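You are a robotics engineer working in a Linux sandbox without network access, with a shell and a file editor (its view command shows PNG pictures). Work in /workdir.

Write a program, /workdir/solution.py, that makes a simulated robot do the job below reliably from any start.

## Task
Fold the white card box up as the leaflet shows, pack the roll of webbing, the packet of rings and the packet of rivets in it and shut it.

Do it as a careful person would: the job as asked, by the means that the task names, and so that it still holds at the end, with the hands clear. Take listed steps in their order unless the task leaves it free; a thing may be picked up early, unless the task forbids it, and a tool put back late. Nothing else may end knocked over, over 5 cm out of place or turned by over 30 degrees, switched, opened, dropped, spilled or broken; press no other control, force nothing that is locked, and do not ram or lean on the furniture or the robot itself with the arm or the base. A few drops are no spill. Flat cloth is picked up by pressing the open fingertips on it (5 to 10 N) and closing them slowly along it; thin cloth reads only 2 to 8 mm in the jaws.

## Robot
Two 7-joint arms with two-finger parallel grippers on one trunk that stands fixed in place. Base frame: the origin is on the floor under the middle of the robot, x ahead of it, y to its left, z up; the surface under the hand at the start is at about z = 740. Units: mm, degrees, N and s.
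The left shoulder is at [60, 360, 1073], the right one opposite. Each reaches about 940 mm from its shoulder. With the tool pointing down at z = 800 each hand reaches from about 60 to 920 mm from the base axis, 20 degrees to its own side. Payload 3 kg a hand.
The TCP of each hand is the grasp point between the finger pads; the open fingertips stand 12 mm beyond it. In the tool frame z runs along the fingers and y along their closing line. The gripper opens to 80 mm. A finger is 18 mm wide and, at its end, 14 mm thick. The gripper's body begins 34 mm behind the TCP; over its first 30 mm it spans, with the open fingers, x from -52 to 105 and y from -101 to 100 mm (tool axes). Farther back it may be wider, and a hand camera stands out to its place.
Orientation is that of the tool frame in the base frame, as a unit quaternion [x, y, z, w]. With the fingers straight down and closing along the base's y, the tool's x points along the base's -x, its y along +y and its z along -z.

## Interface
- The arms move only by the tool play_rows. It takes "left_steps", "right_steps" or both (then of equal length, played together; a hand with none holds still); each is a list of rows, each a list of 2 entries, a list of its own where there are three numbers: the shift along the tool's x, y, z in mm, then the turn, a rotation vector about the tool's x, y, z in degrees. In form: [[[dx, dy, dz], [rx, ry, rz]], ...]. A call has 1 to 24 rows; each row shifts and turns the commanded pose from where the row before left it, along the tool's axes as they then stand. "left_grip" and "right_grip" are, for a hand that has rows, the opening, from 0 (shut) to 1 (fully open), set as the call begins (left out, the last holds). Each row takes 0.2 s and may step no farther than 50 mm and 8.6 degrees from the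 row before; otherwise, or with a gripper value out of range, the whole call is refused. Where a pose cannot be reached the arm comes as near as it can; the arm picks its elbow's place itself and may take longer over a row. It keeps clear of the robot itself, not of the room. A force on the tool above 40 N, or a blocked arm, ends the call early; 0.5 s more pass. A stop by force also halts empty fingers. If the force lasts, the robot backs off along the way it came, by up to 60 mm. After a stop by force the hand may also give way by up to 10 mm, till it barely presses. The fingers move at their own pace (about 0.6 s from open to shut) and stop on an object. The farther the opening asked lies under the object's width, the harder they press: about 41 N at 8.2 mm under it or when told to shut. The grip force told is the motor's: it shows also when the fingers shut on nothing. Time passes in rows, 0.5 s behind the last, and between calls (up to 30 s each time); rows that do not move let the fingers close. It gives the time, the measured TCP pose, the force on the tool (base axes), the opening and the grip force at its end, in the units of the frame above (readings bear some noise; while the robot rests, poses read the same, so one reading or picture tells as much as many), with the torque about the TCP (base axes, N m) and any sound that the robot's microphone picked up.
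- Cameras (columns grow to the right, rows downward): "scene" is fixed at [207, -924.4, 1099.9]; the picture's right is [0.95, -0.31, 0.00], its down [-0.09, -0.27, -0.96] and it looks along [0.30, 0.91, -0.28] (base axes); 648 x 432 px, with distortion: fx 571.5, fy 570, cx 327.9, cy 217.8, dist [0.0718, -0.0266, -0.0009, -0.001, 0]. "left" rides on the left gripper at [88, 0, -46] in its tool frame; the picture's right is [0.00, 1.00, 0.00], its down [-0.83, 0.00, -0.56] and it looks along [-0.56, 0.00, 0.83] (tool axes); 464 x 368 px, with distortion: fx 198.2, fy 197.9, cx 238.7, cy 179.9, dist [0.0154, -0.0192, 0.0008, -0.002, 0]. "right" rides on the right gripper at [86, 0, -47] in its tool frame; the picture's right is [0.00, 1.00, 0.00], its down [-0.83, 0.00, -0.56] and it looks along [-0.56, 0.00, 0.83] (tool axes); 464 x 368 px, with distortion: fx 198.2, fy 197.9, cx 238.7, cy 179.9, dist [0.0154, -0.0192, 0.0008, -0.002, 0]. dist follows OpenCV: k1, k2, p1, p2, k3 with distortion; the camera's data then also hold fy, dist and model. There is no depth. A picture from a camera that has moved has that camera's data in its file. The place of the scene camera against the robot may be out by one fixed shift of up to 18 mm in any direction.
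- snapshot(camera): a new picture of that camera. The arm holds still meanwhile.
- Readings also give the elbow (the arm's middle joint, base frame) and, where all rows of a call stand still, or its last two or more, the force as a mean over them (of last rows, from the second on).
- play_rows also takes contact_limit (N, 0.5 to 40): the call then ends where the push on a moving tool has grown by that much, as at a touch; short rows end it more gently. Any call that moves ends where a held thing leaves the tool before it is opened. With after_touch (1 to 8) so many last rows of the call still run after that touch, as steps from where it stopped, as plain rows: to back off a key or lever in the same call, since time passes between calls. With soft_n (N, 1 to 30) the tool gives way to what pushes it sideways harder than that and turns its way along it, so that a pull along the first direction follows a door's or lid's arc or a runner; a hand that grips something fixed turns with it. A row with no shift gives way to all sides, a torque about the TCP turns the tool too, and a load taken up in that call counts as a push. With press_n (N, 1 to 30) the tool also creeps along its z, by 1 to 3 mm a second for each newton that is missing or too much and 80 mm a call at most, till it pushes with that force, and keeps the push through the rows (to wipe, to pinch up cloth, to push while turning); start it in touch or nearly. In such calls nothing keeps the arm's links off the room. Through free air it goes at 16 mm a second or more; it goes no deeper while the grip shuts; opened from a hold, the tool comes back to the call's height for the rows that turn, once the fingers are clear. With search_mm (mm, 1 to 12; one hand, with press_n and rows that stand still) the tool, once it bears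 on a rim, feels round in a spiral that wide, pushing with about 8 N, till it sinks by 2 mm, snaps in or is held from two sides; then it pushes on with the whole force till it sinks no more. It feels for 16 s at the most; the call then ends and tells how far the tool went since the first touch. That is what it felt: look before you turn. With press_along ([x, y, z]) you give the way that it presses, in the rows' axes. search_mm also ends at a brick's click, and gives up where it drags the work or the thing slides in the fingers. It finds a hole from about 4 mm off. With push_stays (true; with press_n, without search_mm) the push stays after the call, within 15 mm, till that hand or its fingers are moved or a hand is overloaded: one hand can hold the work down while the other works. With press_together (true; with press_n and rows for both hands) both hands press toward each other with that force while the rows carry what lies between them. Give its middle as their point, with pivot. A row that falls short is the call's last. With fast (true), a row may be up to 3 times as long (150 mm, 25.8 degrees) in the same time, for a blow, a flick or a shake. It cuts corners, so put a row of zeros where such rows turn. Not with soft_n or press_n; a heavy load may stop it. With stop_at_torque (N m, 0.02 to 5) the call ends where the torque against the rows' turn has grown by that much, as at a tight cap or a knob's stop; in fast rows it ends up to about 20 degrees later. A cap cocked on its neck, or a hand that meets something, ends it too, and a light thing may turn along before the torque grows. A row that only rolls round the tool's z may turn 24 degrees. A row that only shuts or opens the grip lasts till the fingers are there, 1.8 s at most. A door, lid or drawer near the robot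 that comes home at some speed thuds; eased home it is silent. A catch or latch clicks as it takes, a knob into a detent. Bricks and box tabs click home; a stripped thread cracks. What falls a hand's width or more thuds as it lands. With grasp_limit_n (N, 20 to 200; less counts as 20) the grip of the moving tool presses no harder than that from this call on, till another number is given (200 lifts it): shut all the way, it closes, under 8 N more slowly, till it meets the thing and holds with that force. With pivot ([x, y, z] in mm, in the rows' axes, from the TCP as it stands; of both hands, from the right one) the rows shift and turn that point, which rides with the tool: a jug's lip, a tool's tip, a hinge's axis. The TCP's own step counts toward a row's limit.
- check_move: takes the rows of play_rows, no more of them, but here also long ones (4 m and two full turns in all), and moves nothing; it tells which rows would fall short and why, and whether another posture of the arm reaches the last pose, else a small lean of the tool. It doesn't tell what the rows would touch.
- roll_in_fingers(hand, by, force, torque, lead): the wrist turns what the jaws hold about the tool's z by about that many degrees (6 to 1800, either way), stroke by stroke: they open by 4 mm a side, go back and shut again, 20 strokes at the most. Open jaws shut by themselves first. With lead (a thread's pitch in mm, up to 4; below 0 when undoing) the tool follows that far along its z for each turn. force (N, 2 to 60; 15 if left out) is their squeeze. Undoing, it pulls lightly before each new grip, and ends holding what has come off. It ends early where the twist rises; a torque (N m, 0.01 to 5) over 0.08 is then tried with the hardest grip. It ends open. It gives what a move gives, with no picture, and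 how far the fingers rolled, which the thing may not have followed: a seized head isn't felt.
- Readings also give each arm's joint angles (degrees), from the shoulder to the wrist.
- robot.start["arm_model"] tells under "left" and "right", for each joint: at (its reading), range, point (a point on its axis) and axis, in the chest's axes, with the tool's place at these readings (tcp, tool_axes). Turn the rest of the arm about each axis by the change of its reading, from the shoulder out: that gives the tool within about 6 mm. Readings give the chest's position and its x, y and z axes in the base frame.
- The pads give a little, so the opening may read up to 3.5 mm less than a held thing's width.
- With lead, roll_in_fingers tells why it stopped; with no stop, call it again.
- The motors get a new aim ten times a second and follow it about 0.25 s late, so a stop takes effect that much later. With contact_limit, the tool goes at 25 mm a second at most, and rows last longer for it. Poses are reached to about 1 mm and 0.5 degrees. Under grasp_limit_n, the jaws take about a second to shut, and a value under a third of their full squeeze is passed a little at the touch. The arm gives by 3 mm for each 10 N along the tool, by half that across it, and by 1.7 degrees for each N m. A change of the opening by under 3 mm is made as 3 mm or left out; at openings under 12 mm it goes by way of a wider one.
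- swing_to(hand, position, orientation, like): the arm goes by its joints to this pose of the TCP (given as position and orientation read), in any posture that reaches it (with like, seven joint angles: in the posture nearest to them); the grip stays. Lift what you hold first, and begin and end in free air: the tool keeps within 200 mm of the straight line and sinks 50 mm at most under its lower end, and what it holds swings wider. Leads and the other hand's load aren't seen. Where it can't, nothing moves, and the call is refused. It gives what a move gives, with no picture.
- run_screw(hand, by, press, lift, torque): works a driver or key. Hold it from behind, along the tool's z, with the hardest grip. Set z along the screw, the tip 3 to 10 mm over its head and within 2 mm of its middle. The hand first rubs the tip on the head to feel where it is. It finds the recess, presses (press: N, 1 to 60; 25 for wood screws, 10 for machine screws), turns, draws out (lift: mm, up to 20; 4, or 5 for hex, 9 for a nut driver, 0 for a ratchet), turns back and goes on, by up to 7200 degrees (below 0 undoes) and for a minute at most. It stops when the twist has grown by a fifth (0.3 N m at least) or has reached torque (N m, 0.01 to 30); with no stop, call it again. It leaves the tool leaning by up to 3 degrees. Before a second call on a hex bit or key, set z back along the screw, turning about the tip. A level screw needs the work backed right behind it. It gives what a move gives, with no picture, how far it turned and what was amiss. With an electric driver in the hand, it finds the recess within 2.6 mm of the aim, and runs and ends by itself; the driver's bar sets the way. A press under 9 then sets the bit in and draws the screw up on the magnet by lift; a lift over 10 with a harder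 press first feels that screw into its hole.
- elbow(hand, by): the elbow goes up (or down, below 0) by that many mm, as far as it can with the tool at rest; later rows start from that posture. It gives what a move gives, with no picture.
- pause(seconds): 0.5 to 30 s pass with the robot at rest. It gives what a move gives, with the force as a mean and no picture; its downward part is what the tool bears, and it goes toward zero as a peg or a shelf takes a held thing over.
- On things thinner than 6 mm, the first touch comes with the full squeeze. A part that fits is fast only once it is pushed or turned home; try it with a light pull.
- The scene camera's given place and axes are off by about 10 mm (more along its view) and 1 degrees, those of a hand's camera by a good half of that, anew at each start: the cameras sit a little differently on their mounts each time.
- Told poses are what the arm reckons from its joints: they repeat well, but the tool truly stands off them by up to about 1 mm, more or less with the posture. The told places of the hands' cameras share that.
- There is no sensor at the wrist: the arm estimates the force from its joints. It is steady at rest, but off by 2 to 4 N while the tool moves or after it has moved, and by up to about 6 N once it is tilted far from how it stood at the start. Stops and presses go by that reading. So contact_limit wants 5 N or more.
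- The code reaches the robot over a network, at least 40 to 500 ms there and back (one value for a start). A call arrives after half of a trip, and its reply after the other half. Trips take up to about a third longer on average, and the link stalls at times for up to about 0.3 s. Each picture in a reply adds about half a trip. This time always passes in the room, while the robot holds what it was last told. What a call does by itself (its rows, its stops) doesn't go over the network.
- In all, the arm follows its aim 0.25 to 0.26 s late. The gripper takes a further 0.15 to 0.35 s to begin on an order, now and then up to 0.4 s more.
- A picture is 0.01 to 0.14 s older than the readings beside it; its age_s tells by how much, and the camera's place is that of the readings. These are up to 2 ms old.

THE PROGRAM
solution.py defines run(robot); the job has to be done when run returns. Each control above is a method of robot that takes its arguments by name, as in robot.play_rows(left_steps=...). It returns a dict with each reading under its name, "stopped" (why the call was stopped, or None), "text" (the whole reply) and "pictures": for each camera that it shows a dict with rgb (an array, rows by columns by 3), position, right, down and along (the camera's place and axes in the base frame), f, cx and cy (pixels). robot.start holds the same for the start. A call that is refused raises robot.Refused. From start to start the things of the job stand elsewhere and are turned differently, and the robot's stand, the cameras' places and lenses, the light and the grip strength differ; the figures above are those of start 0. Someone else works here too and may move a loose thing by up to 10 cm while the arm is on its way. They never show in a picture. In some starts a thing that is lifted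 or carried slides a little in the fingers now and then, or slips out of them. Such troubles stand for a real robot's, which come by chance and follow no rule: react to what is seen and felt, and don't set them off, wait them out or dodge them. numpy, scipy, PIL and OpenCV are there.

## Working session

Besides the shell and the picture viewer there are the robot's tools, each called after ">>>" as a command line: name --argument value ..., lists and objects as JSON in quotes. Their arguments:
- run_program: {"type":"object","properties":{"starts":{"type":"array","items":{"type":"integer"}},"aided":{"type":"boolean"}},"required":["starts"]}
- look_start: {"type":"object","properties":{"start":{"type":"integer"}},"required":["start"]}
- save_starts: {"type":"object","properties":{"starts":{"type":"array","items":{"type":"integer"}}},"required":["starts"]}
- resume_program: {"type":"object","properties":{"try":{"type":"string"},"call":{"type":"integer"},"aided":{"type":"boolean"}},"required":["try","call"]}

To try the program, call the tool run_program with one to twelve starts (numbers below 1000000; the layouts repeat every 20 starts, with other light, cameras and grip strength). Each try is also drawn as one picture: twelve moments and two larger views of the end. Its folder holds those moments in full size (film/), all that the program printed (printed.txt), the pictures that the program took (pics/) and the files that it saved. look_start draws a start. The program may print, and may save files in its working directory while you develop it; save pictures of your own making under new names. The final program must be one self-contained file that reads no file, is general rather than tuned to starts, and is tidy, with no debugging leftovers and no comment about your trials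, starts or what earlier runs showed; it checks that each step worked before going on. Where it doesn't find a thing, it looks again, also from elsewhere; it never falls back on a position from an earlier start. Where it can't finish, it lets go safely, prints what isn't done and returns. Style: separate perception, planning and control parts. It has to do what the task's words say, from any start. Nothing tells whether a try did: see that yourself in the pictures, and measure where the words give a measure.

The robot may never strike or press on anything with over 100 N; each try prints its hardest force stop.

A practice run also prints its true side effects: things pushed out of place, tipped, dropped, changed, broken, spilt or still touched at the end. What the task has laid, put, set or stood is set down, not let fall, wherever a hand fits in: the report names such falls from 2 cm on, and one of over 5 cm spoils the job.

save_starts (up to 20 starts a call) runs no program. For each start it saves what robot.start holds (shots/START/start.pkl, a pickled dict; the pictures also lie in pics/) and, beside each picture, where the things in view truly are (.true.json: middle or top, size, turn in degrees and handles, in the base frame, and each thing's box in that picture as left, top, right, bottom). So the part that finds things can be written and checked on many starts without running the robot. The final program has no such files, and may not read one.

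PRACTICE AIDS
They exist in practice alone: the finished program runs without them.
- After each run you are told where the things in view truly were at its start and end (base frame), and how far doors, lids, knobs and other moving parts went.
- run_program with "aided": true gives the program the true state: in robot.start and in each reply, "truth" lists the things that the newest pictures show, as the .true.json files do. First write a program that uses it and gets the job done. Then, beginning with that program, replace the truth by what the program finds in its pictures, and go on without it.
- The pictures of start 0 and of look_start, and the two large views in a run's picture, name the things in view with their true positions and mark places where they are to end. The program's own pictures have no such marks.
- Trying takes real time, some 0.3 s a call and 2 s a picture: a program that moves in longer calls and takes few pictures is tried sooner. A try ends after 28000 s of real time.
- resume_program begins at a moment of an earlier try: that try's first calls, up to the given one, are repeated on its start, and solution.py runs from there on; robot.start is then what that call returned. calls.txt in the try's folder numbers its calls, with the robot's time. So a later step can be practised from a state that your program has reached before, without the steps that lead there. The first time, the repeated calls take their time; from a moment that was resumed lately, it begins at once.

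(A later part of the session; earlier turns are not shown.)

```bash
cd /workdir; cat src/a_base.py src/b_model.py src/e_control.py src/g_run.py
```

```text
"""Fold a card mailer box, pack three things in it and shut it.

Everything is reckoned in the work frame: the base frame with z counted from the table, mirrored
when needed so that the lid lies on the side of the hand called LEFT.  A hand's pose is the vector
[x, y, z, turn, lean_x, lean_y]: the TCP, the bearing of the tool's x (the camera's side) and the
lean of the hand's back.  Units are mm, degrees and N.
"""
import re
from contextlib import contextmanager
from dataclasses import dataclass, field, replace

import cv2
import numpy as np
from scipy import ndimage
from scipy.optimize import least_squares
from scipy.spatial.transform import Rotation

# ======================================================================================
# Geometry
# ======================================================================================

LEFT, RIGHT = "left", "right"
HANDS = (LEFT, RIGHT)
TABLE_Z = 740.0
TIP = np.array([0.0, 0.0, 12.0])
FINGER_WIDTH, FINGER_THICKNESS, WIDE_OPEN = 18.0, 14.0, 80.0
SHOULDER = {LEFT: np.array([60.0, 360.0]), RIGHT: np.array([60.0, -360.0])}
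SHOULDER_HEIGHT, WRIST_BEHIND_TCP = 333.0, 207.0
LEAST_TURN = {LEFT: -80.0, RIGHT: 80.0}


def sin(degrees):
    return np.sin(np.radians(degrees))


def cos(degrees):
    return np.cos(np.radians(degrees))


def heading(degrees):
    return np.array([cos(degrees), sin(degrees)])


def bearing(vector):
    return np.degrees(np.arctan2(vector[1], vector[0]))


def unit(vector):
    return np.asarray(vector, float) / np.linalg.norm(vector)


def wrap(degrees, period=360.0):
    return (degrees + period / 2) % period - period / 2


def rotation(vector):
    return Rotation.from_rotvec(np.radians(vector)).as_matrix()


def attitude(pose):
    """The tool's axes, as columns, at a pose."""
    turn, lean_x, lean_y = pose[3:]
    return rotation([-lean_y, lean_x, 0]) @ rotation([0, 0, turn - 180]) @ np.diag([-1.0, 1, -1])


def tool_point(pose, point=TIP):
    return pose[:3] + attitude(pose) @ point


def shifted(pose, shift):
    return pose + np.r_[shift, 0, 0, 0]


def at_height(pose, z):
    return np.r_[pose[:2], z, pose[3:]]


def densify(ways, mm, degrees):
    """Cut ways of equal length, each beginning where its hand stands, into short steps that keep pace."""
    moments = np.swapaxes(ways, 0, 1)
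    poses = []
    for start, step in zip(moments, np.diff(moments, axis=0)):
        size = max(np.linalg.norm(step[:, :3], axis=1).max() / mm, 1.05 * np.linalg.norm(step[:, 3:], axis=1).max() / degrees)
        count = max(1, int(np.ceil(size - 1e-6)))
        poses += [start + step * k / count for k in range(1, count + 1)]
    return np.swapaxes(poses, 0, 1)


def other(hand):
    return LEFT if hand == RIGHT else RIGHT


def turn_for(hand, direction):
    """The wrist turn that gives this bearing within the hand's range."""
    return LEAST_TURN[hand] + (direction - LEAST_TURN[hand]) % 360


@dataclass(frozen=True)
class Frame:
    """A place on or over the table and a turn about the vertical."""
    x: float = 0.0
    y: float = 0.0
    yaw: float = 0.0
    z: float = 0.0

    @property
    def origin(self):
        return np.array([self.x, self.y, self.z])

    @property
    def axes(self):
        return rotation([0, 0, self.yaw])

    def to_work(self, points):
        points = np.asarray(points, float)
        n = points.shape[-1]
        return points @ self.axes[:n, :n].T + self.origin[:n]

    def to_local(self, points):
        points = np.asarray(points, float)
        n = points.shape[-1]
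        return (points - self.origin[:n]) @ self.axes[:n, :n]

    def distance(self, frame):
        return np.linalg.norm(self.origin - frame.origin)

    def carry(self, inner):
        """A frame that is given within this one, in work coordinates."""
        x, y, z = self.to_work(inner.origin)
        return Frame(x, y, self.yaw + inner.yaw, z)

    def pose(self, place, turn, lean=(0, 0), point=TIP):
        """The hand's pose that puts a point of the tool at a place, all given in this frame."""
        pose = np.r_[0, 0, 0, turn + self.yaw, self.axes[:2, :2] @ np.asarray(lean, float)]
        pose[:3] = self.to_work(place) - attitude(pose) @ np.asarray(point, float)
        return pose


class Trouble(Exception):
    """A step did not go as planned; it may be tried again after a new look."""


class GiveUp(Exception):
    """The job cannot be finished."""


# ======================================================================================
# The box and the things to pack
# ======================================================================================
# The box's own frame has its origin under the middle of the base and y toward the lid; +x is the
# side far from the robot.  A crease's angle is 0 while flat and 90 in the finished box.

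CARD = 2.8
FAR, NEAR = 1, -1
WALL_DEPTH, RIM_DEPTH, INNER_DEPTH, LID_DEPTH, TUCK_DEPTH = 51.0, 7.0, 50.0, 163.0, 42.5
SIDE_HINGE, EAR_HINGE, WING_HINGE = 91.5, 83.2, 87.0
FRONT_HINGE, BACK_HINGE = -86.6, 86.6
RIM_HINGE = FRONT_HINGE - WALL_DEPTH
INNER_HINGE = RIM_HINGE - RIM_DEPTH
LID_HINGE = BACK_HINGE + WALL_DEPTH
FLAP_HINGE = LID_HINGE + LID_DEPTH
WALL_TOP, DOUBLE_WALL = 54.0, 9.5
FRONT_CREASES, LID_CREASES = ("front wall", "rim", "inner wall"), ("back wall", "lid")
SHUT = {"back wall": 88.0, "lid": 92.0, "flap": 88.0}


def part(sign, name):
    return ("far " if sign == FAR else "near ") + name


@dataclass(frozen=True)
class Panel:
    parent: str
    hinge: tuple
    axis: tuple
    outline: list


def cut_pattern():
    def whole(half):
        return half + [(-x, y) for x, y in reversed(half)]

    def strip(parent, hinge, end, root_width, end_width):
        return Panel(parent, (0, hinge), (np.sign(end - hinge), 0), whole([(root_width, hinge), (end_width, end)]))

    panels = {
        "base": strip("", FRONT_HINGE, BACK_HINGE, SIDE_HINGE, SIDE_HINGE),
        "front wall": strip("base", FRONT_HINGE, RIM_HINGE, 93, 93),
        "rim": strip("front wall", RIM_HINGE, INNER_HINGE, 90, 90),
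        "inner wall": strip("rim", INNER_HINGE, INNER_HINGE - INNER_DEPTH, 88.3, 85.8),
        "back wall": strip("base", BACK_HINGE, LID_HINGE, 92, 92),
        "lid": strip("back wall", LID_HINGE, FLAP_HINGE, WING_HINGE, WING_HINGE),
        "flap": strip("lid", FLAP_HINGE, FLAP_HINGE + TUCK_DEPTH, 81.5, 70.2),
    }
    for sign in (FAR, NEAR):
        side = part(sign, "side")
        for name, parent, hinge, axis, outline in (
            ("side", "base", (sign * SIDE_HINGE, 0), (0, -sign),
             [(SIDE_HINGE, -83.2), (142.6, -83.2), (142.6, 83.2), (SIDE_HINGE, 83.2)]),
            ("front ear", side, (0, -EAR_HINGE), (-1, 0),
             [(94, -144.3), (131, -144.3), (140.6, -124.6), (140.6, -83.2), (94, -83.2)]),
            ("back ear", side, (0, EAR_HINGE), (1, 0),
             [(94, 83.2), (140.6, 83.2), (140.6, 120.4), (131, 140.6), (94, 140.6)]),
            ("wing", "lid", (sign * WING_HINGE, 0), (0, -sign),
             [(87, 143.4), (104, 150), (118, 167.4), (129.6, 191.4), (129.6, 276.4), (87, 293.4)]),
            ("tab", "inner wall", (0, 0), (1, 0), [(33, -197.5), (67, -197.5), (67, -194.6), (33, -194.6)]),
        ):
            panels[part(sign, name)] = Panel(parent, hinge, axis, [(sign * x, y) for x, y in outline])
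    return panels


PANELS = cut_pattern()


@dataclass(frozen=True)
class Box:
    """Where the box lies and how far each crease is folded."""
    frame: Frame
    angles: dict = field(default_factory=dict)

    def angle(self, name):
        return self.angles.get(name, 0.0)

    def bent(self, angles):
        return Box(self.frame, {**self.angles, **angles})

    def placements(self):
        """For each panel the turn and shift that take flat-card points into the work frame."""
        placed = {"": (self.frame.axes, self.frame.origin)}
        for name, panel in PANELS.items():
            turn, shift = placed[panel.parent]
            if self.angle(name):
                fold = rotation(np.r_[panel.axis, 0] * self.angle(name))
                hinge = np.r_[panel.hinge, CARD / 2]
                turn, shift = turn @ fold, turn @ (hinge - fold @ hinge) + shift
            placed[name] = turn, shift
        return placed

    def slabs(self):
        """For each panel the corners of its two faces."""
        placed = self.placements()
        return {name: np.array([[(x, y, z) for x, y in panel.outline] for z in (0, CARD)]) @ placed[name][0].T
                + placed[name][1] for name, panel in PANELS.items()}


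@dataclass(frozen=True)
class Goods:
    """A thing to pack: its size, its colour against the table's wood and its berth in the box."""
    name: str
    length: float
    width: float
    height: float
    round: bool
    hue: tuple
    berth: Frame

    @property
    def radius(self):
        return np.linalg.norm(self.corners()[:, :2], axis=1).max()

    def corners(self):
        if self.round:
            ring = [(self.length / 2 * cos(a), self.width / 2 * sin(a)) for a in range(0, 360, 15)]
        else:
            ring = [(a * self.length / 2, b * self.width / 2) for a, b in ((1, 1), (-1, 1), (-1, -1), (1, -1))]
        return np.array([(x, y, z) for z in (0, self.height) for x, y in ring])


GOODS = (
    Goods("roll of webbing", 52, 52, 20, True, (0.65, 0.26), Frame(-40, -9)),
    Goods("packet of rings", 80, 46, 20, False, (-0.6, 0.0), Frame(0, 52)),
    Goods("packet of rivets", 62, 40, 20, False, (0.08, -0.83), Frame(38, -22)),
)


# ======================================================================================
# Control
# ======================================================================================

class Stopped(Trouble):
    """A move ended early; `rest` holds, for each hand, the poses that it did not reach."""

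    def __init__(self, reason, rest):
        super().__init__(reason)
        self.rest = rest


class Rig:
    """The two arms and their cameras, in the work frame."""

    def __init__(self, robot):
        self.robot = robot
        self.reply = robot.start
        self.mirror = 1
        self.mounts = {hand: np.zeros(7) for hand in HANDS}
        self.aim = {hand: np.r_[0, 0, 0, 180.0, 0, 0] for hand in HANDS}
        self.bearing_down = {}
        self.inexact = set()
        self.clicks = 0
        self.headroom = TRAVEL_HEIGHT
        if "left_position" in self.reply:
            self._lose_aim(HANDS)

    # ---- readings

    def arm(self, hand):
        return hand if self.mirror > 0 else other(hand)

    @property
    def flip(self):
        return np.diag([1.0, self.mirror, 1.0])

    def reading(self, hand, name):
        return self.reply[f"{self.arm(hand)}_{name}"]

    def measured(self, hand):
        place = self.flip @ self.reading(hand, "position") - [0, 0, TABLE_Z]
        axes = self.flip @ Rotation.from_quat(self.reading(hand, "orientation")).as_matrix() @ self.flip
        back = -axes[:, 2]
        slant = np.hypot(*back[:2])
        lean = back[:2] / max(slant, 1e-9) * np.degrees(np.arctan2(slant, back[2]))
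        turn = bearing(rotation([-lean[1], lean[0], 0]).T @ axes[:, 0])
        return np.r_[place, self.aim[hand][3] + wrap(turn - self.aim[hand][3]), lean]

    def lag(self, hand):
        """How far the hand stands off its aim: the arm is a spring, so this tells what it meets."""
        return (self.measured(hand) - self.aim[hand])[:3]

    def load(self, hand):
        return self.reading(hand, "wrist_force")[2]

    def gap(self, hand):
        return self.reading(hand, "finger_gap")

    def holds_something(self, hand):
        return self.gap(hand) > 10 and self.reading(hand, "gripper_force") > 10

    def lowest_tip(self, hand):
        pose = self.measured(hand)
        return min(tool_point(pose, np.array([x, y, 12.0]))[2] for x in (-9, 9) for y in (-14, 14))

    def look(self, hand):
        arm = self.arm(hand)
        picture = self._ask(self.robot.snapshot, camera=arm)["pictures"][arm]
        return View(picture, self.measured(hand), self.gap(hand), self.mirror, self.mounts[arm])

    def mirror_frame(self):
        self.mirror = -self.mirror
        self.aim = {hand: self.aim[other(hand)] * [1, -1, 1, -1, 1, -1] + [0, 0, 0, 360, 0, 0] for hand in HANDS}
        self.inexact = {other(hand) for hand in self.inexact}

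    # ---- moving

    def _lose_aim(self, hands):
        self.inexact |= set(hands)
        for hand in hands:
            self.aim[hand] = self.measured(hand)

    def _ask(self, method, **arguments):
        try:
            reply = method(**arguments)
        except self.robot.Refused as refusal:
            raise Trouble(f"refused: {refusal}") from refusal
        self.clicks += sum(line.count("click") for line in reply["text"].splitlines() if "heard" in line)
        return reply

    def _call(self, method, **arguments):
        self.reply = self._ask(method, **arguments)

    def wait(self, seconds):
        if seconds:
            self._call(self.robot.pause, seconds=seconds)

    def _swing(self, hand, like):
        pose = self.aim[hand]
        self._call(self.robot.swing_to, hand=self.arm(hand), like=[float(angle) for angle in like],
                   position=(self.flip @ pose[:3] + [0, 0, TABLE_Z]).tolist(),
                   orientation=Rotation.from_matrix(self.flip @ attitude(pose) @ self.flip).as_quat().tolist())
        self.inexact.discard(hand)

    def fix_aim(self, hand):
        """Rows are relative; after a stop, tell the arm its pose outright so that both agree on it."""
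        if hand in self.inexact:
            self._swing(hand, self.reading(hand, "joint angles"))

    def straighten(self, hand):
        """An elbow that has wandered sideways would bring the forearms together: stand it upright again."""
        for _ in range(3):
            joints = self.reading(hand, "joint angles")
            self._swing(hand, [0, joints[1], 0, joints[3], 0, joints[5], 0])
            if abs(self.reading(hand, "joint angles")[4]) < 8:
                break

    def spread_elbow(self, hand, drop):
        """Swing the elbow out and down, which turns the forearm away from the other hand."""
        joints = np.array(self.reading(hand, "joint angles"))
        self._swing(hand, joints + (20 - joints[2]) * np.array([-1, 0, 1, 0, 0, 0, 0]))
        self._call(self.robot.elbow, hand=self.arm(hand), by=-drop)
        self._swing(hand, self.reading(hand, "joint angles"))

    def _rows(self, start, poses):
        rows = []
        for pose in poses:
            axes = attitude(start)
            turn = Rotation.from_matrix(self.flip @ axes.T @ attitude(pose) @ self.flip).as_rotvec(degrees=True)
            rows.append([(self.flip @ axes.T @ (pose - start)[:3]).tolist(), turn.tolist()])
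            start = pose
        return rows

    def play(self, ways, gaps=None, mm=40.0, degrees=8.3, **options):
        """Take the hands through their poses together; raises Stopped where that ends early."""
        dense = densify([[self.aim[hand], *way] for hand, way in ways.items()], mm, degrees)
        dense = densify([[self.aim[hand], *(uncramped(hand, pose) for pose in way)] for hand, way in zip(ways, dense)], 48, 8.9)
        ways = dict(zip(ways, dense))
        for first in range(0, dense.shape[1], 24):
            arguments = dict(options)
            for hand, way in ways.items():
                arguments[self.arm(hand) + "_steps"] = self._rows(self.aim[hand], way[first:first + 24])
                if (gaps or {}).get(hand) is not None:
                    arguments[self.arm(hand) + "_grip"] = float(np.clip(gaps[hand] / WIDE_OPEN, 0, 1))
            self._call(self.robot.play_rows, **arguments)
            for hand, way in ways.items():
                self.aim[hand] = way[first:first + 24][-1]
            short = re.search(r".*short by.*", self.reply["text"])
            if self.reply["stopped"] or short:
                reason = str(self.reply["stopped"] or short.group())
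                self._lose_aim(HANDS if self.reply["stopped"] else ways)
                row = re.search(r"row (\d+)", reason)
                done = first + (int(row.group(1)) - 1 if row else 0)
                raise Stopped(reason, {hand: way[done:] for hand, way in ways.items()})

    def move(self, hand, way, gap=None, **options):
        self.play({hand: way}, {hand: gap}, **options)

    def grip(self, hand, gap, rows=5, **options):
        self.move(hand, [self.aim[hand]] * rows, gap, **options)

    @contextmanager
    def pinching(self, hand, name, force, opening):
        """Hold a panel by its faces, and let go of it whatever happens."""
        try:
            self.work(hand, [self.aim[hand]] * 6, 0, grasp_limit_n=force)
            if not 0.8 < self.gap(hand) < 6:
                raise Trouble(f"the fingers missed the {name}")
            yield
        finally:
            self.grip(hand, opening, grasp_limit_n=200)

    def work(self, hand, way, gap=None, **options):
        """A move in touch with the card.  A jolt stops and slackens both arms: press anew and go on."""
        for _ in range(2):
            try:
                return self.move(hand, way, gap, **options)
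            except Stopped as stop:
                way = stop.rest[hand]
                holder = other(hand)
                if holder in self.bearing_down:
                    self.move(holder, [self.bearing_down[holder]], mm=2)
        return self.move(hand, way, gap, **options)

    def touch(self, hand, way, force, gap=None):
        """Move gently till something is met; tells whether it was."""
        try:
            self.move(hand, way, gap, mm=3, contact_limit=force)
        except Stopped:
            return True
        return False

    def skim(self, hand, pose_at, floor, height):
        """Bring the fingertips down to this height over the floor, as measured.  Gives the aim that it took."""
        aim = height
        for _ in range(6):
            self.work(hand, [pose_at(aim)], mm=0.5)
            excess = self.lowest_tip(hand) - floor - height
            if excess < 0.1:
                break
            aim -= min(0.6, excess + 0.2)
        return aim

    def travel(self, hand, goal, gap=None, height=0.0):
        """Up, across and down to a pose."""
        height = max(height, self.headroom)
        if hand in self.inexact:
            self.move(hand, [at_height(self.aim[hand], max(height, self.aim[hand][2]))])
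            self.fix_aim(hand)
        start = self.aim[hand]
        if gap is not None or not np.allclose(start, goal, atol=0.01):
            self.move(hand, [at_height(start, max(height, start[2])), at_height(goal, max(height, goal[2])), goal], gap)

    def bear_down(self, hand, prop, frame):
        """Press the fingertips on the card and leave them there."""
        if prop.elbow_drop:
            self.travel(hand, at_height(prop.over(frame, 0), TRAVEL_HEIGHT), prop.gap)
            self.spread_elbow(hand, prop.elbow_drop)
        self.travel(hand, prop.over(frame, 6), prop.gap)
        self.bearing_down[hand] = prop.aim(hand, frame)
        self.work(hand, [prop.over(frame, 0.5), self.bearing_down[hand]], mm=2)
        if not 0.25 * prop.depth < self.lag(hand)[2] < prop.depth + 5:
            raise Trouble("the fingers do not bear on the card")

    def let_up(self, hand):
        """Back out along the fingers."""
        self.bearing_down.pop(hand, None)
        return shifted(self.aim[hand], -14 * attitude(self.aim[hand])[:, 2])

    def lift_off(self, hand):
        clear = self.let_up(hand)
        if self.aim[hand][2] < TRAVEL_HEIGHT - 1:
            self.work(hand, [clear, at_height(clear, max(TRAVEL_HEIGHT, clear[2]))])


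def steps(job):
    """The job in order.  Before each step the box is brought to the place for that work, unless it lies there."""
    def at(station, action, *arguments):
        return lambda: (job.settle(job.stations[station]), action(*arguments))

    return [
        ("finding the box", job.find_work),
        ("drawing the box within reach", job.draw_in_blank),
        ("folding the near side", job.fold_first_side),
        ("folding the far side", at(FAR_TRAY_WORK, job.fold, FAR_SIDE)),
        *((f"turning the {ear_name(sign, end)} in", at(station, job.fold_ear, sign, end))
          for sign, station in ((FAR, FAR_TRAY_WORK), (NEAR, NEAR_WORK)) for end in (FRONT, BACK)),
        ("locking the front wall", at(NEAR_WORK, job.fold_front)),
        ("folding the far wing", at(FAR_WING_WORK, job.fold, FAR_WING)),
        ("folding the near wing", at(NEAR_WORK, job.fold, NEAR_WING)),
        ("folding the flap", at(NEAR_WORK, job.fold, FLAP)),
        *((f"packing the {goods.name}", at(NEAR_WORK, job.pack, goods)) for goods in GOODS),
        ("checking the packing", job.check_packing),
        ("shutting the lid", at(NEAR_WORK, job.shut)),
    ]


def run(robot):
    job = Job(robot)
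    plan = steps(job)
    for number, (_, action) in enumerate(plan):
        try:
            action()
        except (GiveUp, Trouble) as failure:
            print(f"Gave up: {failure}.  Not done: {', '.join(name for name, _ in plan[number:])}.")
            break
    else:
        print("The box is folded, packed and shut.")
    job.withdraw()
```

```bash
cd /workdir; cat src/d_plan.py
```

```text
# ======================================================================================
# Planning: where to work
# ======================================================================================

TRAVEL_HEIGHT, LID_HEADROOM = 110.0, 260.0
VIEW_HEIGHT, CLOSE_VIEW_HEIGHT = 250.0, 140.0
SURVEY_XS = (430, 630, 330, 530)
WORK_Y, WORK_YAW = -105.0, -10.0
LEAST_REACH, EASY_REACH, MOST_REACH = 285.0, 350.0, 790.0


def rectangle(x, y):
    return np.array([(x[0], y[0]), (x[1], y[0]), (x[1], y[1]), (x[0], y[1])], float)


# In the box's frame: where card or fingers come down to the table, and where the hands' bodies pass.
FINGER_ZONE = (rectangle((-180, 180), (-170, 300)), rectangle((-95, 95), (-205, 350)), rectangle((-22, 22), (-300, 385)))
HAND_ZONE = (rectangle((-250, 175), (-200, 330)), rectangle((-110, 110), (-350, 450)))
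NEAR_SIDE_ZONE = rectangle((-260, 150), (-140, 140))
BLANK_OUTLINE = np.vstack([panel.outline for panel in PANELS.values()])


def rim_points(polygon, spacing=12.0):
    return np.vstack([np.linspace(a, b, int(np.linalg.norm(b - a) / spacing) + 2)
                      for a, b in zip(polygon, np.roll(polygon, -1, axis=0))])


class Site:
    """The free room on the table, from the first pictures: whatever is not wood, blank or goods is in the way."""

    def __init__(self, views, box, sightings):
        self.map = TableMap(views)
        wood = ndimage.binary_opening(self.map.wood, np.ones((3, 3)))
        labels, _ = ndimage.label(ndimage.binary_dilation(wood, iterations=3))
        wood &= labels == np.bincount(labels[wood]).argmax()
        seen = self.map.points[wood][:, :2]
        table = self.map.footprint([np.vstack([seen, seen + [600, 0]])])
        movable = self.grown([c for c in box.slabs().values()], 12) | self.grown([s.corners() for s in sightings], 28)
        clutter = ndimage.binary_erosion(table, iterations=3, border_value=1) & ~self.map.wood & ~movable
        clutter = ndimage.binary_opening(clutter, np.ones((3, 3)))
        self._room = self.signed_distance(clutter)
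        self._support = -self.signed_distance(table)

    def signed_distance(self, mask):
        if not mask.any():
            return np.full(mask.shape, 1e3)
        return self.map.CELL * (ndimage.distance_transform_edt(~mask) - ndimage.distance_transform_edt(mask))

    def grown(self, bodies, margin):
        return self.signed_distance(self.map.footprint(bodies)) < margin

    def _value(self, image, points):
        cells = self.map.cells(points)
        return ndimage.map_coordinates(image, [cells[..., 1], cells[..., 0]], order=1, mode="nearest")

    def room(self, points):
        """Distance to the nearest thing that must stay where it is."""
        return self._value(self._room, points)

    def support(self, points):
        """Distance in from the table's edge."""
        return self._value(self._support, points)

    def distance_to(self, bodies, points):
        return self._value(self.signed_distance(self.map.footprint(bodies)), points)


def reach(hand, frame, spot):
    return np.linalg.norm(frame.to_work(spot) - SHOULDER[hand])


@dataclass(frozen=True, eq=False)
class Station:
    """What a kind of work asks of the box's place: more room for the hands, and spots that one of them must reach."""
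    zones: tuple
    spots: tuple


FAR_TRAY_WORK = Station((rectangle((0, 252), (-90, 90)), rectangle((0, 205), (-200, 200))), ((LEFT, (120, 80)), (RIGHT, (0, -205))))
FAR_WING_WORK = Station((rectangle((0, 240), (170, 250)),), ((RIGHT, (152, 220)),))
NEAR_WORK = Station((), ((LEFT, (-150, 245)), (RIGHT, (-137, -66)), (RIGHT, (0, -250)), (RIGHT, (100, 195))))


def choose_stations(site):
    """For each kind of work a place with the base on the table, room for the hands and an easy reach; one for all if it will do."""
    body = rectangle((-SIDE_HINGE, SIDE_HINGE), (FRONT_HINGE, FLAP_HINGE))
    frames = [Frame(x, WORK_Y + dy, WORK_YAW + turn) for x in range(340, 720, 5) for dy in (15, 0, -15, -60, -90, -120)
              for turn in (-5, 0, 5)]

    def best(station, favourite):
        hands = np.vstack([rim_points(zone) for zone in HAND_ZONE + station.zones])

        def cost(frame):
            room = site.room(frame.to_work(hands)).min()
            support = site.support(frame.to_work(body)).min()
            reaches = np.array([reach(hand, frame, spot) for hand, spot in station.spots])
            strain = (0.3 * (EASY_REACH - reaches).clip(0) + (LEAST_REACH - reaches).clip(0) + 5 * (reaches - MOST_REACH).clip(0)).sum()
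            return (max(0, 12 - room) ** 2 + 0.5 * max(0, 30 - room) + 0.2 * max(0, 20 - support) ** 2 + 0.3 * max(0, 70 - support)
                    + strain + 0.1 * abs(frame.x - 480) + 0.5 * abs(frame.y - WORK_Y) + 3 * abs(frame.yaw - WORK_YAW)
                    - 25 * (frame == favourite))

        return min(frames, key=cost)

    near = best(NEAR_WORK, None)
    return {NEAR_WORK: near, FAR_TRAY_WORK: best(FAR_TRAY_WORK, near), FAR_WING_WORK: best(FAR_WING_WORK, near)}


def first_crease(frame):
    """The near side, with the hands' parts chosen so that the arms do not cross."""
    return NEAR_SIDE.swapped() if frame.yaw > 0 else NEAR_SIDE


def choose_first_place(site, start):
    """The nearest place at which both hands can fold the blank's near side without turning it."""
    crease = first_crease(start)

    def cost(frame):
        room = min(site.room(frame.to_work(rim_points(NEAR_SIDE_ZONE))).min(), site.room(frame.to_work(BLANK_OUTLINE)).min() + 10)
        support = site.support(frame.to_work([(-135, -15), (-135, 15)])).min()
        cramp = LEAST_REACH + 15 - reach(crease.hand, frame, (-165, 50 * outward(crease.hand)))
        shortfall = max(0, 15 - room) + max(0, -support) + max(0, cramp) + max(0, abs(frame.y) - 115) + max(0, frame.x - 700)
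        return 5 * shortfall + abs(start.to_local(frame.origin)).sum()

    return min((start.carry(Frame(dx, dy)) for dx in range(-100, 101, 10) for dy in range(-250, 251, 10)), key=cost)


def plan_slide(site, start, goal):
    """The blank's places on the way to the goal, bowed toward the robot where it would brush something."""
    def way(bow):
        return [Frame(start.x + t * (goal.x - start.x) - bow * sin(180 * t), start.y + t * (goal.y - start.y),
                      start.yaw + t * (goal.yaw - start.yaw)) for t in np.linspace(0, 1, 9)]

    def room(frames):
        return min(site.room(frame.to_work(BLANK_OUTLINE)).min() for frame in frames[1:])

    return max((way(bow) for bow in (0, 15, 30, 45)), key=lambda frames: min(room(frames), 15))


def needed_ground(frames, stations):
    """What must be free of loose things for moving the blank along these places and for folding it."""
    return ([frame.to_work(BLANK_OUTLINE) for frame in frames] + [frames[-1].to_work(rectangle((-180, 0), (-70, 70)))]
            + [place.to_work(zone) for place in stations for zone in FINGER_ZONE])


def in_the_way(site, sighting, ground):
    return site.distance_to(ground, rim_points(sighting.corners()[:, :2])).min() < 8


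def hand_for(place):
    return LEFT if place.y > 0 else RIGHT


def choose_parking(site, sighting, ground, neighbours):
    """The nearest spot that is out of the way and leaves room for the hand."""
    spots = site.map.points[::2, ::2].reshape(-1, 3)
    radius = sighting.goods.radius
    reaches = np.array([np.linalg.norm(spots[:, :2] - SHOULDER[hand], axis=1) for hand in HANDS])
    shortfall = (np.maximum(0, radius + 25 - site.distance_to(ground, spots))
                 + np.maximum(0, radius + 45 - site.distance_to(neighbours, spots))
                 + np.maximum(0, 125 - site.room(spots)) * 0.5 + np.maximum(0, radius + 25 - site.room(spots))
                 + np.maximum(0, radius + 15 - site.support(spots))
                 + np.maximum(0, reaches[HANDS.index(hand_for(sighting.frame))] - 680)
                 + np.maximum(0, EASY_REACH - reaches.min(axis=0)) * 0.5 + np.maximum(0, 290 - spots[:, 0]))
    return spots[np.argmin(20 * shortfall + np.linalg.norm(spots - sighting.frame.origin, axis=1))]


def within_walls(box, place):
    return bool((abs(box.frame.to_local(place[:2])) < [SIDE_HINGE, BACK_HINGE]).all())


def well_packed(box, sighting):
    """Whether the thing lies in the box, under the lid's height and clear of where the flap and the wings go."""
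    x, y, z = box.frame.to_local(sighting.corners()).T
    return abs(x).max() < 82 and y.min() > -69 and y.max() < 86 and z.max() < 47


# ======================================================================================
# Planning: poses and paths of the hands
# ======================================================================================

def outward(hand):
    return 1 if hand == LEFT else -1


def uncramped(hand, pose):
    """The pose, leant away from the shoulder about the fingertips where the elbow would have to fold too far."""
    wrist = tool_point(pose, np.array([0, 0, -WRIST_BEHIND_TCP]))
    away = wrist[:2] - SHOULDER[hand]
    span = np.interp(pose[2], [25, 120], [208, 240])
    lack = 95 + np.sqrt(max(0, span ** 2 - (wrist[2] - SHOULDER_HEIGHT) ** 2)) - np.linalg.norm(away)
    leant = pose + np.r_[0, 0, 0, 0, np.degrees(max(0, lack) / (WRIST_BEHIND_TCP + TIP[2])) * unit(away)]
    return shifted(leant, tool_point(pose) - tool_point(leant))


def view_pose(place, turn, height, lean=18.0):
    """The pose whose camera stands over a place and looks nearly straight down."""
    direction = heading(turn)
    return Frame().pose(np.r_[np.asarray(place)[:2] - 72 * direction, height], turn, -lean * direction)


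def rest_pose(hand):
    return Frame().pose([480, 360 * outward(hand), 200], 180)


def pressing(hand, pose, depth):
    """The aim that presses down from a pose with some 2.4 N for each millimetre of depth.

    The arm gives aslant, along the line to its shoulder; aiming the same way keeps the tips from skidding.
    """
    return shifted(pose, depth * np.r_[0.28 * unit(SHOULDER[hand] - pose[:2]), -1])


@dataclass(frozen=True)
class Prop:
    """Fingertips that hold the card down, in the box's frame; `edge` is the line across the tips that bears."""
    place: tuple
    turn: float
    lean: tuple = (0, 0)
    gap: float = 70.0
    edge: float = 0.0
    level: float = CARD
    depth: float = 7.5
    brace: tuple = (0, 0)
    elbow_drop: float = 0.0

    def over(self, frame, height):
        return frame.pose([*self.place, self.level + height], self.turn, self.lean, TIP + [self.edge, 0, 0])

    def aim(self, hand, frame):
        return pressing(hand, shifted(self.over(frame, 0.2), frame.axes @ [*self.brace, 0]), self.depth)


@dataclass(frozen=True)
class Push:
    """The open fingers' sides push the flat blank by an edge, along the one of its axes on which the goal lies farther."""
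    start: Frame
    goal: Frame

    @property
    def shift(self):
        x, y, _ = self.start.to_local(self.goal.origin)
        return np.array([x, 0.0] if abs(x) > abs(y) else [0.0, y])

    @property
    def contact(self):
        """The middle between the fingers as they meet the edge, in the box's frame."""
        direction = unit(self.shift)
        edge = BLANK_OUTLINE[np.argmin(BLANK_OUTLINE @ direction)] @ direction
        return (edge - FINGER_WIDTH / 2) * direction + [0, 30 * abs(direction[0])]

    @property
    def hand(self):
        return hand_for(self.start.carry(Frame(*(self.contact + self.shift / 2))))

    def places(self):
        return [self.start.carry(Frame(*(t * self.shift))) for t in np.linspace(0, 1, 5)]

    def pose(self, along, z):
        turn = 180 if self.shift[0] else 180 - 90 * outward(self.hand)
        return self.start.pose([*(self.contact + along * unit(self.shift)), z], turn)

    def fingers(self):
        """The ground on which they come down."""
        pose = self.pose(-10, 0)
        return Frame(*pose[:2], pose[3]).to_work(rectangle((-12, 12), (-60, 60)))


def wall_grip(hand, frame):
    """The fingers astride the near side wall."""
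    return frame.pose([-SIDE_HINGE - 1, 0, 28], 180 - 90 * outward(hand))


def grasp_height(goods):
    """How far over its underside the fingertips take a thing; the palm has to stay over its top."""
    return max(9.0, goods.height - 34)


def finger_spots(frame, goods, opening):
    """Outlines of the two fingers beside a thing that is held across its width."""
    return [frame.to_work(rectangle((-10, 10), (s * opening / 2, s * (opening / 2 + 20)))) for s in (-1, 1)]


def plan_grasp(site, hand, sighting, obstacles):
    """The wrist's turn for taking a thing across its width with the fingers clear of its neighbours."""
    opening = min(WIDE_OPEN, sighting.goods.width + 24)
    yaws = range(0, 360, 15) if sighting.goods.round else (sighting.frame.yaw, sighting.frame.yaw + 180)

    def cost(turn):
        frame = replace(sighting.frame, yaw=turn)
        fingers = np.vstack(finger_spots(frame, sighting.goods, opening))
        body = frame.to_work([(0, -101), (0, 101), (105, 0)])
        return (10 * max(0, 8 - min(site.distance_to(obstacles, fingers).min(), site.room(fingers).min()))
                + max(0, 10 - site.room(body).min()) + 0.1 * abs(turn - 180 + 30 * outward(hand)))

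    return min((turn_for(hand, yaw) for yaw in yaws), key=cost), opening


def plan_carry(site, start, goal, obstacles, radius):
    """The way from over one pose to over another: low above the bare table, high above things, and on the robot's side."""
    corner = (start + goal) / 2
    corner[0] = min(start[0], goal[0])
    way = densify([[start, corner, goal]], 15, 8)[0]
    near = np.minimum(site.distance_to(obstacles, way), site.room(way)) < radius + 12
    lifts = ndimage.maximum_filter1d(np.where(near, WALL_TOP + 12, 15), 3)
    return [shifted(pose, [0, 0, lift]) for pose, lift in zip([start, *way], [lifts[0], *lifts])]


# ======================================================================================
# Planning: the folds
# ======================================================================================
# Card springs back to some 0.6 of the angle that it was bent to, so each crease is bent far over.

@dataclass(frozen=True)
class Crease:
    """How a flat panel is raised.  `hinge` lies in the box's frame, with x out over the panel."""
    name: str
    hand: str
    hinge: Frame
    depth: float
    holder: Prop
    bite_turn: float = -90.0
    bite_to: float = 57.0
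    stroke_at: float = 0.0
    stroke_lean: float = 0.0
    peak: float = 0.0
    dwell: float = 0.0
    rest: tuple = (0.0, 0.0)

    def swapped(self):
        """The mirror image of this fold, in which the hands change parts."""
        (x, y), hinge = self.holder.place, self.hinge
        return replace(self, hand=other(self.hand), hinge=Frame(hinge.x, -hinge.y, 360 - hinge.yaw),
                       holder=replace(self.holder, place=(x, -y), turn=360 - self.holder.turn),
                       bite_turn=-self.bite_turn, stroke_at=-self.stroke_at, stroke_lean=-self.stroke_lean)


def lateral_crease(sign, name, hinge, depth, holder_y, stroke_at, peak, dwell, rest):
    """A panel on the far or near side; the hands lean apart so that the forearms pass each other."""
    far = sign == FAR
    holder = Prop((-42 * sign, holder_y), 180 if far else 360, (-16 * sign, 0), brace=(1.3 * sign, 0), edge=9,
                  elbow_drop=0 if far else 20)
    return Crease(part(sign, name), RIGHT if far else LEFT, Frame(sign * hinge[0], hinge[1], 360 if far else 180), depth,
                  holder, stroke_at=stroke_at, stroke_lean=-12, peak=peak, dwell=dwell, rest=rest)


FAR_SIDE, NEAR_SIDE = (lateral_crease(sign, "side", (SIDE_HINGE, -12 * sign), 51.1, 30 * sign, -38, 166, 4, (81, 100))
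                       for sign in (FAR, NEAR))
FAR_WING, NEAR_WING = (lateral_crease(sign, "wing", (WING_HINGE, 230 - 10 * sign), 42.6, 218 + 23 * sign, -14, 167, 0, (86, 100))
                       for sign in (FAR, NEAR))
FLAP = Crease("flap", LEFT, Frame(0, FLAP_HINGE, 90), TUCK_DEPTH, Prop((0, 165), 270), bite_turn=90, peak=148, rest=(72, 85))
INNER_WALL = Crease("inner wall", RIGHT, Frame(0, -141, 270), 53.6, Prop((0, 121), 90, (0, 10), edge=9), bite_to=68)
BITE, BITE_GIVE, BITE_BELOW = 7.0, 1.2, 15.0


def bite_pose(crease, hinge, reach, z):
    """The shut fingers' back toward the hinge, with its lowest edge at this reach and height."""
    return hinge.pose([reach, 0, z], crease.bite_turn, (-3, 0), [0, -FINGER_THICKNESS * sin(crease.bite_turn), TIP[2]])


def plan_bite(crease, hinge):
    """Friction on its edge lifts the flat panel while the finger aims along an arc inside that edge."""
    radius, top = crease.depth - BITE, crease.bite_to
    arc = [bite_pose(crease, hinge, *(radius * heading(a) + 0.5 * heading(a - 90) + [-BITE_GIVE, CARD / 2]))
           for a in np.arange(3, top + 1, 3)]
    clear = crease.depth * sin(top) + 8
    return arc, [bite_pose(crease, hinge, reach, clear) for reach in (crease.depth * cos(top) + 3, crease.depth + 8)]


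def plan_stroke(crease, hinge, angle, peak):
    """The fingers' side gets behind the raised panel and lays it over.  Gives the way in, over and out."""
    def pose(reach, z, lean=0.0):
        aside = crease.stroke_lean * np.clip((z - 3) / 25, 0, 1)
        return hinge.pose([reach, crease.stroke_at, z], 0, (lean, aside), [-FINGER_WIDTH / 2, 0, TIP[2]])

    depth, first = crease.depth + 0.5, np.clip(angle - 15, 25, 70)

    def height(a):
        return max(3, CARD / 2 + depth * sin(a) - np.interp(a, [25, 50, 90], [19, 16, 11]))

    way_in = [pose(depth * cos(first) + 13, z) for z in (depth + 12, height(first))]
    over = [pose(depth * cos(first) + 3, height(first))]
    over += [pose((depth - 2) * cos(a) + CARD / 2 * sin(a), height(a)) for a in np.arange(first, 90, 5)]
    over += [pose(*((depth - 11) * heading(a) + CARD / 2 * heading(a - 90) + [0, CARD / 2]), min(8, (a - 90) / 4))
             for a in [*np.arange(90, peak, 5), peak, peak, peak]]
    return way_in, over, over[-3::-3][1:5] + [pose(depth / 2, depth + 10)]


FRONT, BACK = -1, 1
EAR_HAND = {FRONT: RIGHT, BACK: LEFT}
EAR_HOLDER = {FRONT: Prop((0, 190), 90, (0, 12), edge=9), BACK: Prop((0, -165), 270, (0, -12), edge=9)}
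EAR_PEAK, EAR_REST = 171.0, 84.0


def ear_name(sign, end):
    return part(sign, "front ear" if end == FRONT else "back ear")


def plan_ear(frame, sign, end):
    """One finger of the open hand sweeps the ear in and goes back with it as it springs.  Gives the way in and the sweep."""
    hinge = np.array([sign * (SIDE_HINGE + 1), end * EAR_HINGE])

    def pose(angle, z=6.5):
        def along(a):
            return np.array([-sign * sin(a), end * cos(a)])

        wrist = np.clip(angle, 0, 90)
        standoff = CARD / 2 + FINGER_WIDTH / 2 * cos(angle - wrist) + FINGER_THICKNESS / 2 * abs(sin(angle - wrist))
        finger = hinge + 40 * along(angle) + standoff * along(angle - 90)
        place = finger - (WIDE_OPEN + FINGER_THICKNESS) / 2 * along(wrist)
        return frame.pose([*place, z], 180 - 90 * end + sign * end * (wrist - 90))

    aside = frame.axes @ [16 * sign, 0, 0]
    way_in = [shifted(pose(-30, TRAVEL_HEIGHT), aside), shifted(pose(-30), aside), pose(-30)]
    sweep = [*np.arange(-20, 0, 10), *np.arange(0, 91, 7.5), *np.arange(100, EAR_PEAK, 8), *[EAR_PEAK] * 3,
             *np.arange(EAR_PEAK - 10, 82, -8)]
    return way_in, [pose(a) for a in sweep] + [pose(82), pose(82, 80)]


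FRONT_STATES = ((0, 0, 0), (0, 3, 10), (0, 5, 23), (0, 50, 5), (4, 3, 52), (8, 8, 35), (22, 9, 38), (45, 6, 35), (48, 10, 60),
                (52, 25, 72), (52, 40, 74), (90, 80, 100))


class FrontRoll:
    """Raising the front wall and rolling the inner wall over the ears.  Places are (out from the crease, height)."""
    GAP, LIFT, RELEASE = 56.0, 84.0, 50.0
    # The opening, how far inside the wall the inner pad stands, and its height.
    PINCH = ((46, 19, 46), (36, 19.5, 43), (27, 20, 40), (21, 19.6, 37), (16, 14.6, 33), (11, 9.6, 31), (5, 7.1, 29))

    def __init__(self, inner_hinge):
        self.frame = inner_hinge.carry(Frame(INNER_WALL.hinge.y - FRONT_HINGE))

    def pose(self, place, gap, thickness=0.0):
        return self.frame.pose([place[0], 0, place[1]], -90, point=[0, gap / 2 + thickness, TIP[2]])

    @staticmethod
    def on_inner_wall(front, total, along):
        """A point on its outer face when the front wall and the inner wall stand at these angles to the table."""
        rim = front + np.interp(total - front, [0, 45, 65, 115, 140], [0, 10, 16, 18, 28])
        return (WALL_DEPTH * heading(front) + RIM_DEPTH * heading(rim) + along * heading(total)
                + CARD / 2 * heading(total - 90) + [0, CARD / 2])

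    def by_outer_pad(self, place, gap=WIDE_OPEN):
        return self.pose(np.subtract(place, [gap, 0]), gap)

    def held(self, front):
        """The fingers on both faces of the inner wall, when the front wall stands at this angle."""
        lean = front / 4
        out, z = (WALL_DEPTH + RIM_DEPTH - 0.3) * heading(front + 1.5) + 19 * heading(90 + lean)
        return self.frame.pose([out, 0, z + CARD / 2], -90, (-lean, 0))

    def reaching(self, front):
        """The outer pad lifts the inner wall by its edge, so far that shutting the fingers stands it up."""
        edge = WALL_DEPTH + RIM_DEPTH + INNER_DEPTH
        places = ((edge + 8, 110), (edge + 8, 8), (edge - 3, 8), (96, 21), (85, 31))
        return [self.by_outer_pad(place, self.GAP) for place in places] + [self.held(front)]

    def lifting(self, start, end):
        return [self.held(front) for front in np.linspace(start, end, int(abs(end - start) / 3) + 2)]

    def rolling(self):
        """The inner finger's back lays the inner wall over; the other finger stays outside the front wall."""
        by_back = [(75, 120), (75, 72)] + [self.on_inner_wall(front, total, 37)
                                           for front, total in ((41, 108), (52, 128), (61, 148), (68, 166), (73, 180))]
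        return ([self.pose(place, self.GAP, FINGER_THICKNESS) for place in by_back]
                + [self.pose(self.on_inner_wall(front, total, 24), self.GAP) for front, total in ((77, 195), (82, 210))])

    def catching(self):
        """For walls that have sprung back half way: the outer finger stands them up again."""
        return [self.by_outer_pad(place) for place in ((48, 110), (48, 36), (30, 36), (14, 43), (3, 49))]

    def straddling(self):
        """For a wall that stands but has not latched."""
        return [self.pose((-22, z), self.GAP) for z in (110, 68, 46)]

    def pinching(self, caught=False):
        """Poses and openings that bring the two walls together."""
        closing = [(self.by_outer_pad((3, z), gap), gap) for gap, z in ((72, 50), (64, 50), (56, 50), (48, 50), (41, 49), (34, 45))]
        pinch = [(self.pose((-inside, z), max(gap, 8.5)), gap) for gap, inside, z in self.PINCH]
        return closing + pinch[2:] if caught else pinch

    def astride(self, depth):
        """The fingers on both sides of the double wall, and the palm aimed `depth` under its rim."""
        return pressing(RIGHT, self.frame.pose([-4.5, 0, 12], -90), depth)

    def centre(self, lag):
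        """Give in to the wall's sideways push, which only adds to the friction on the pads."""
        off = (lag @ self.frame.axes)[0]
        self.frame = self.frame.carry(Frame(0.7 * off if abs(off) > 1 else 0.0))


LID_STATES = ((0, 0), (6, 0), (12, 0), (18, 1), (24, 3), (30, 8), (40, 18), (47, 30), (50, 42), (56, 52), (68, 62), (80, 72), (87, 82))
RIM_HOLDER = Prop((0, -88), 270, (0, -35), gap=76, edge=5, level=50.5, depth=5.5)


class LidWay:
    """One hand lifts the lid by its flap, gets behind it and lays it over; the other tucks the flap in."""
    LIFT = 57.0
    # Back wall, lid, how far from the lid's crease the finger bears, and the finger's lean.
    RAISING = ((50, 32, 140, 30), (55, 38, 100, 30), (72, 38, 90, 20), (88, 38, 89, 12), (91, 45, 89, 12), (91, 52, 89, 12))

    def __init__(self, box):
        self.frame = box.frame
        self.angles = [box.angle(name) for name in LID_CREASES]
        self.slope = bearing(self.on_lid(*self.angles, LID_DEPTH) - [BACK_HINGE, CARD / 2])

    @staticmethod
    def on_lid(back, lid, along, out=0.0):
        total = back + lid
        return WALL_DEPTH * heading(back) + along * heading(total) + out * heading(total - 90) + [BACK_HINGE, CARD / 2]

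    def flap_grip(self, angle, reach=17.0):
        direction = 88 + 0.85 * angle
        return self.frame.pose([0, *(self.on_lid(angle, 0, LID_DEPTH) + reach * heading(direction))], 180, (0, 90 - direction))

    def finger(self, place, lean):
        return self.frame.pose([0, *place], 90, (0, lean), TIP - [FINGER_WIDTH / 2, 0, 0])

    def pushing(self, back, lid, along, lean=12):
        heel = FINGER_WIDTH * max(0, sin(back + lid + lean - 180))
        return self.finger(self.on_lid(back, lid, along, CARD / 2 + heel), lean)

    def raising(self):
        """From behind the lid as it stands, till it leans over the box."""
        def under_edge(back, lid, along=LID_DEPTH):
            return self.finger(self.on_lid(back, lid, along) - 20 * heading(60), 30)

        now = min(self.slope, 45)
        way = [under_edge(now - 2, 0, 190), under_edge(now - 2, 0, 172), under_edge(now + 1, 0, 160)]
        way += [under_edge(back, lid) for back, lid in ((22, 4), (32, 12), (40, 22)) if back + lid > now + 8]
        return way + [self.pushing(*stage) for stage in self.RAISING]

    def lowering(self, start, end):
        return [self.pushing(90, lid, 89) for lid in np.linspace(start, end, 6)[1:]]

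    def tucking(self, y):
        """The leading edges of the open fingertips, a little over the rim."""
        return self.frame.pose([0, y, 70], 270, (0, -30), TIP - [FINGER_WIDTH / 2, 0, 0])
```

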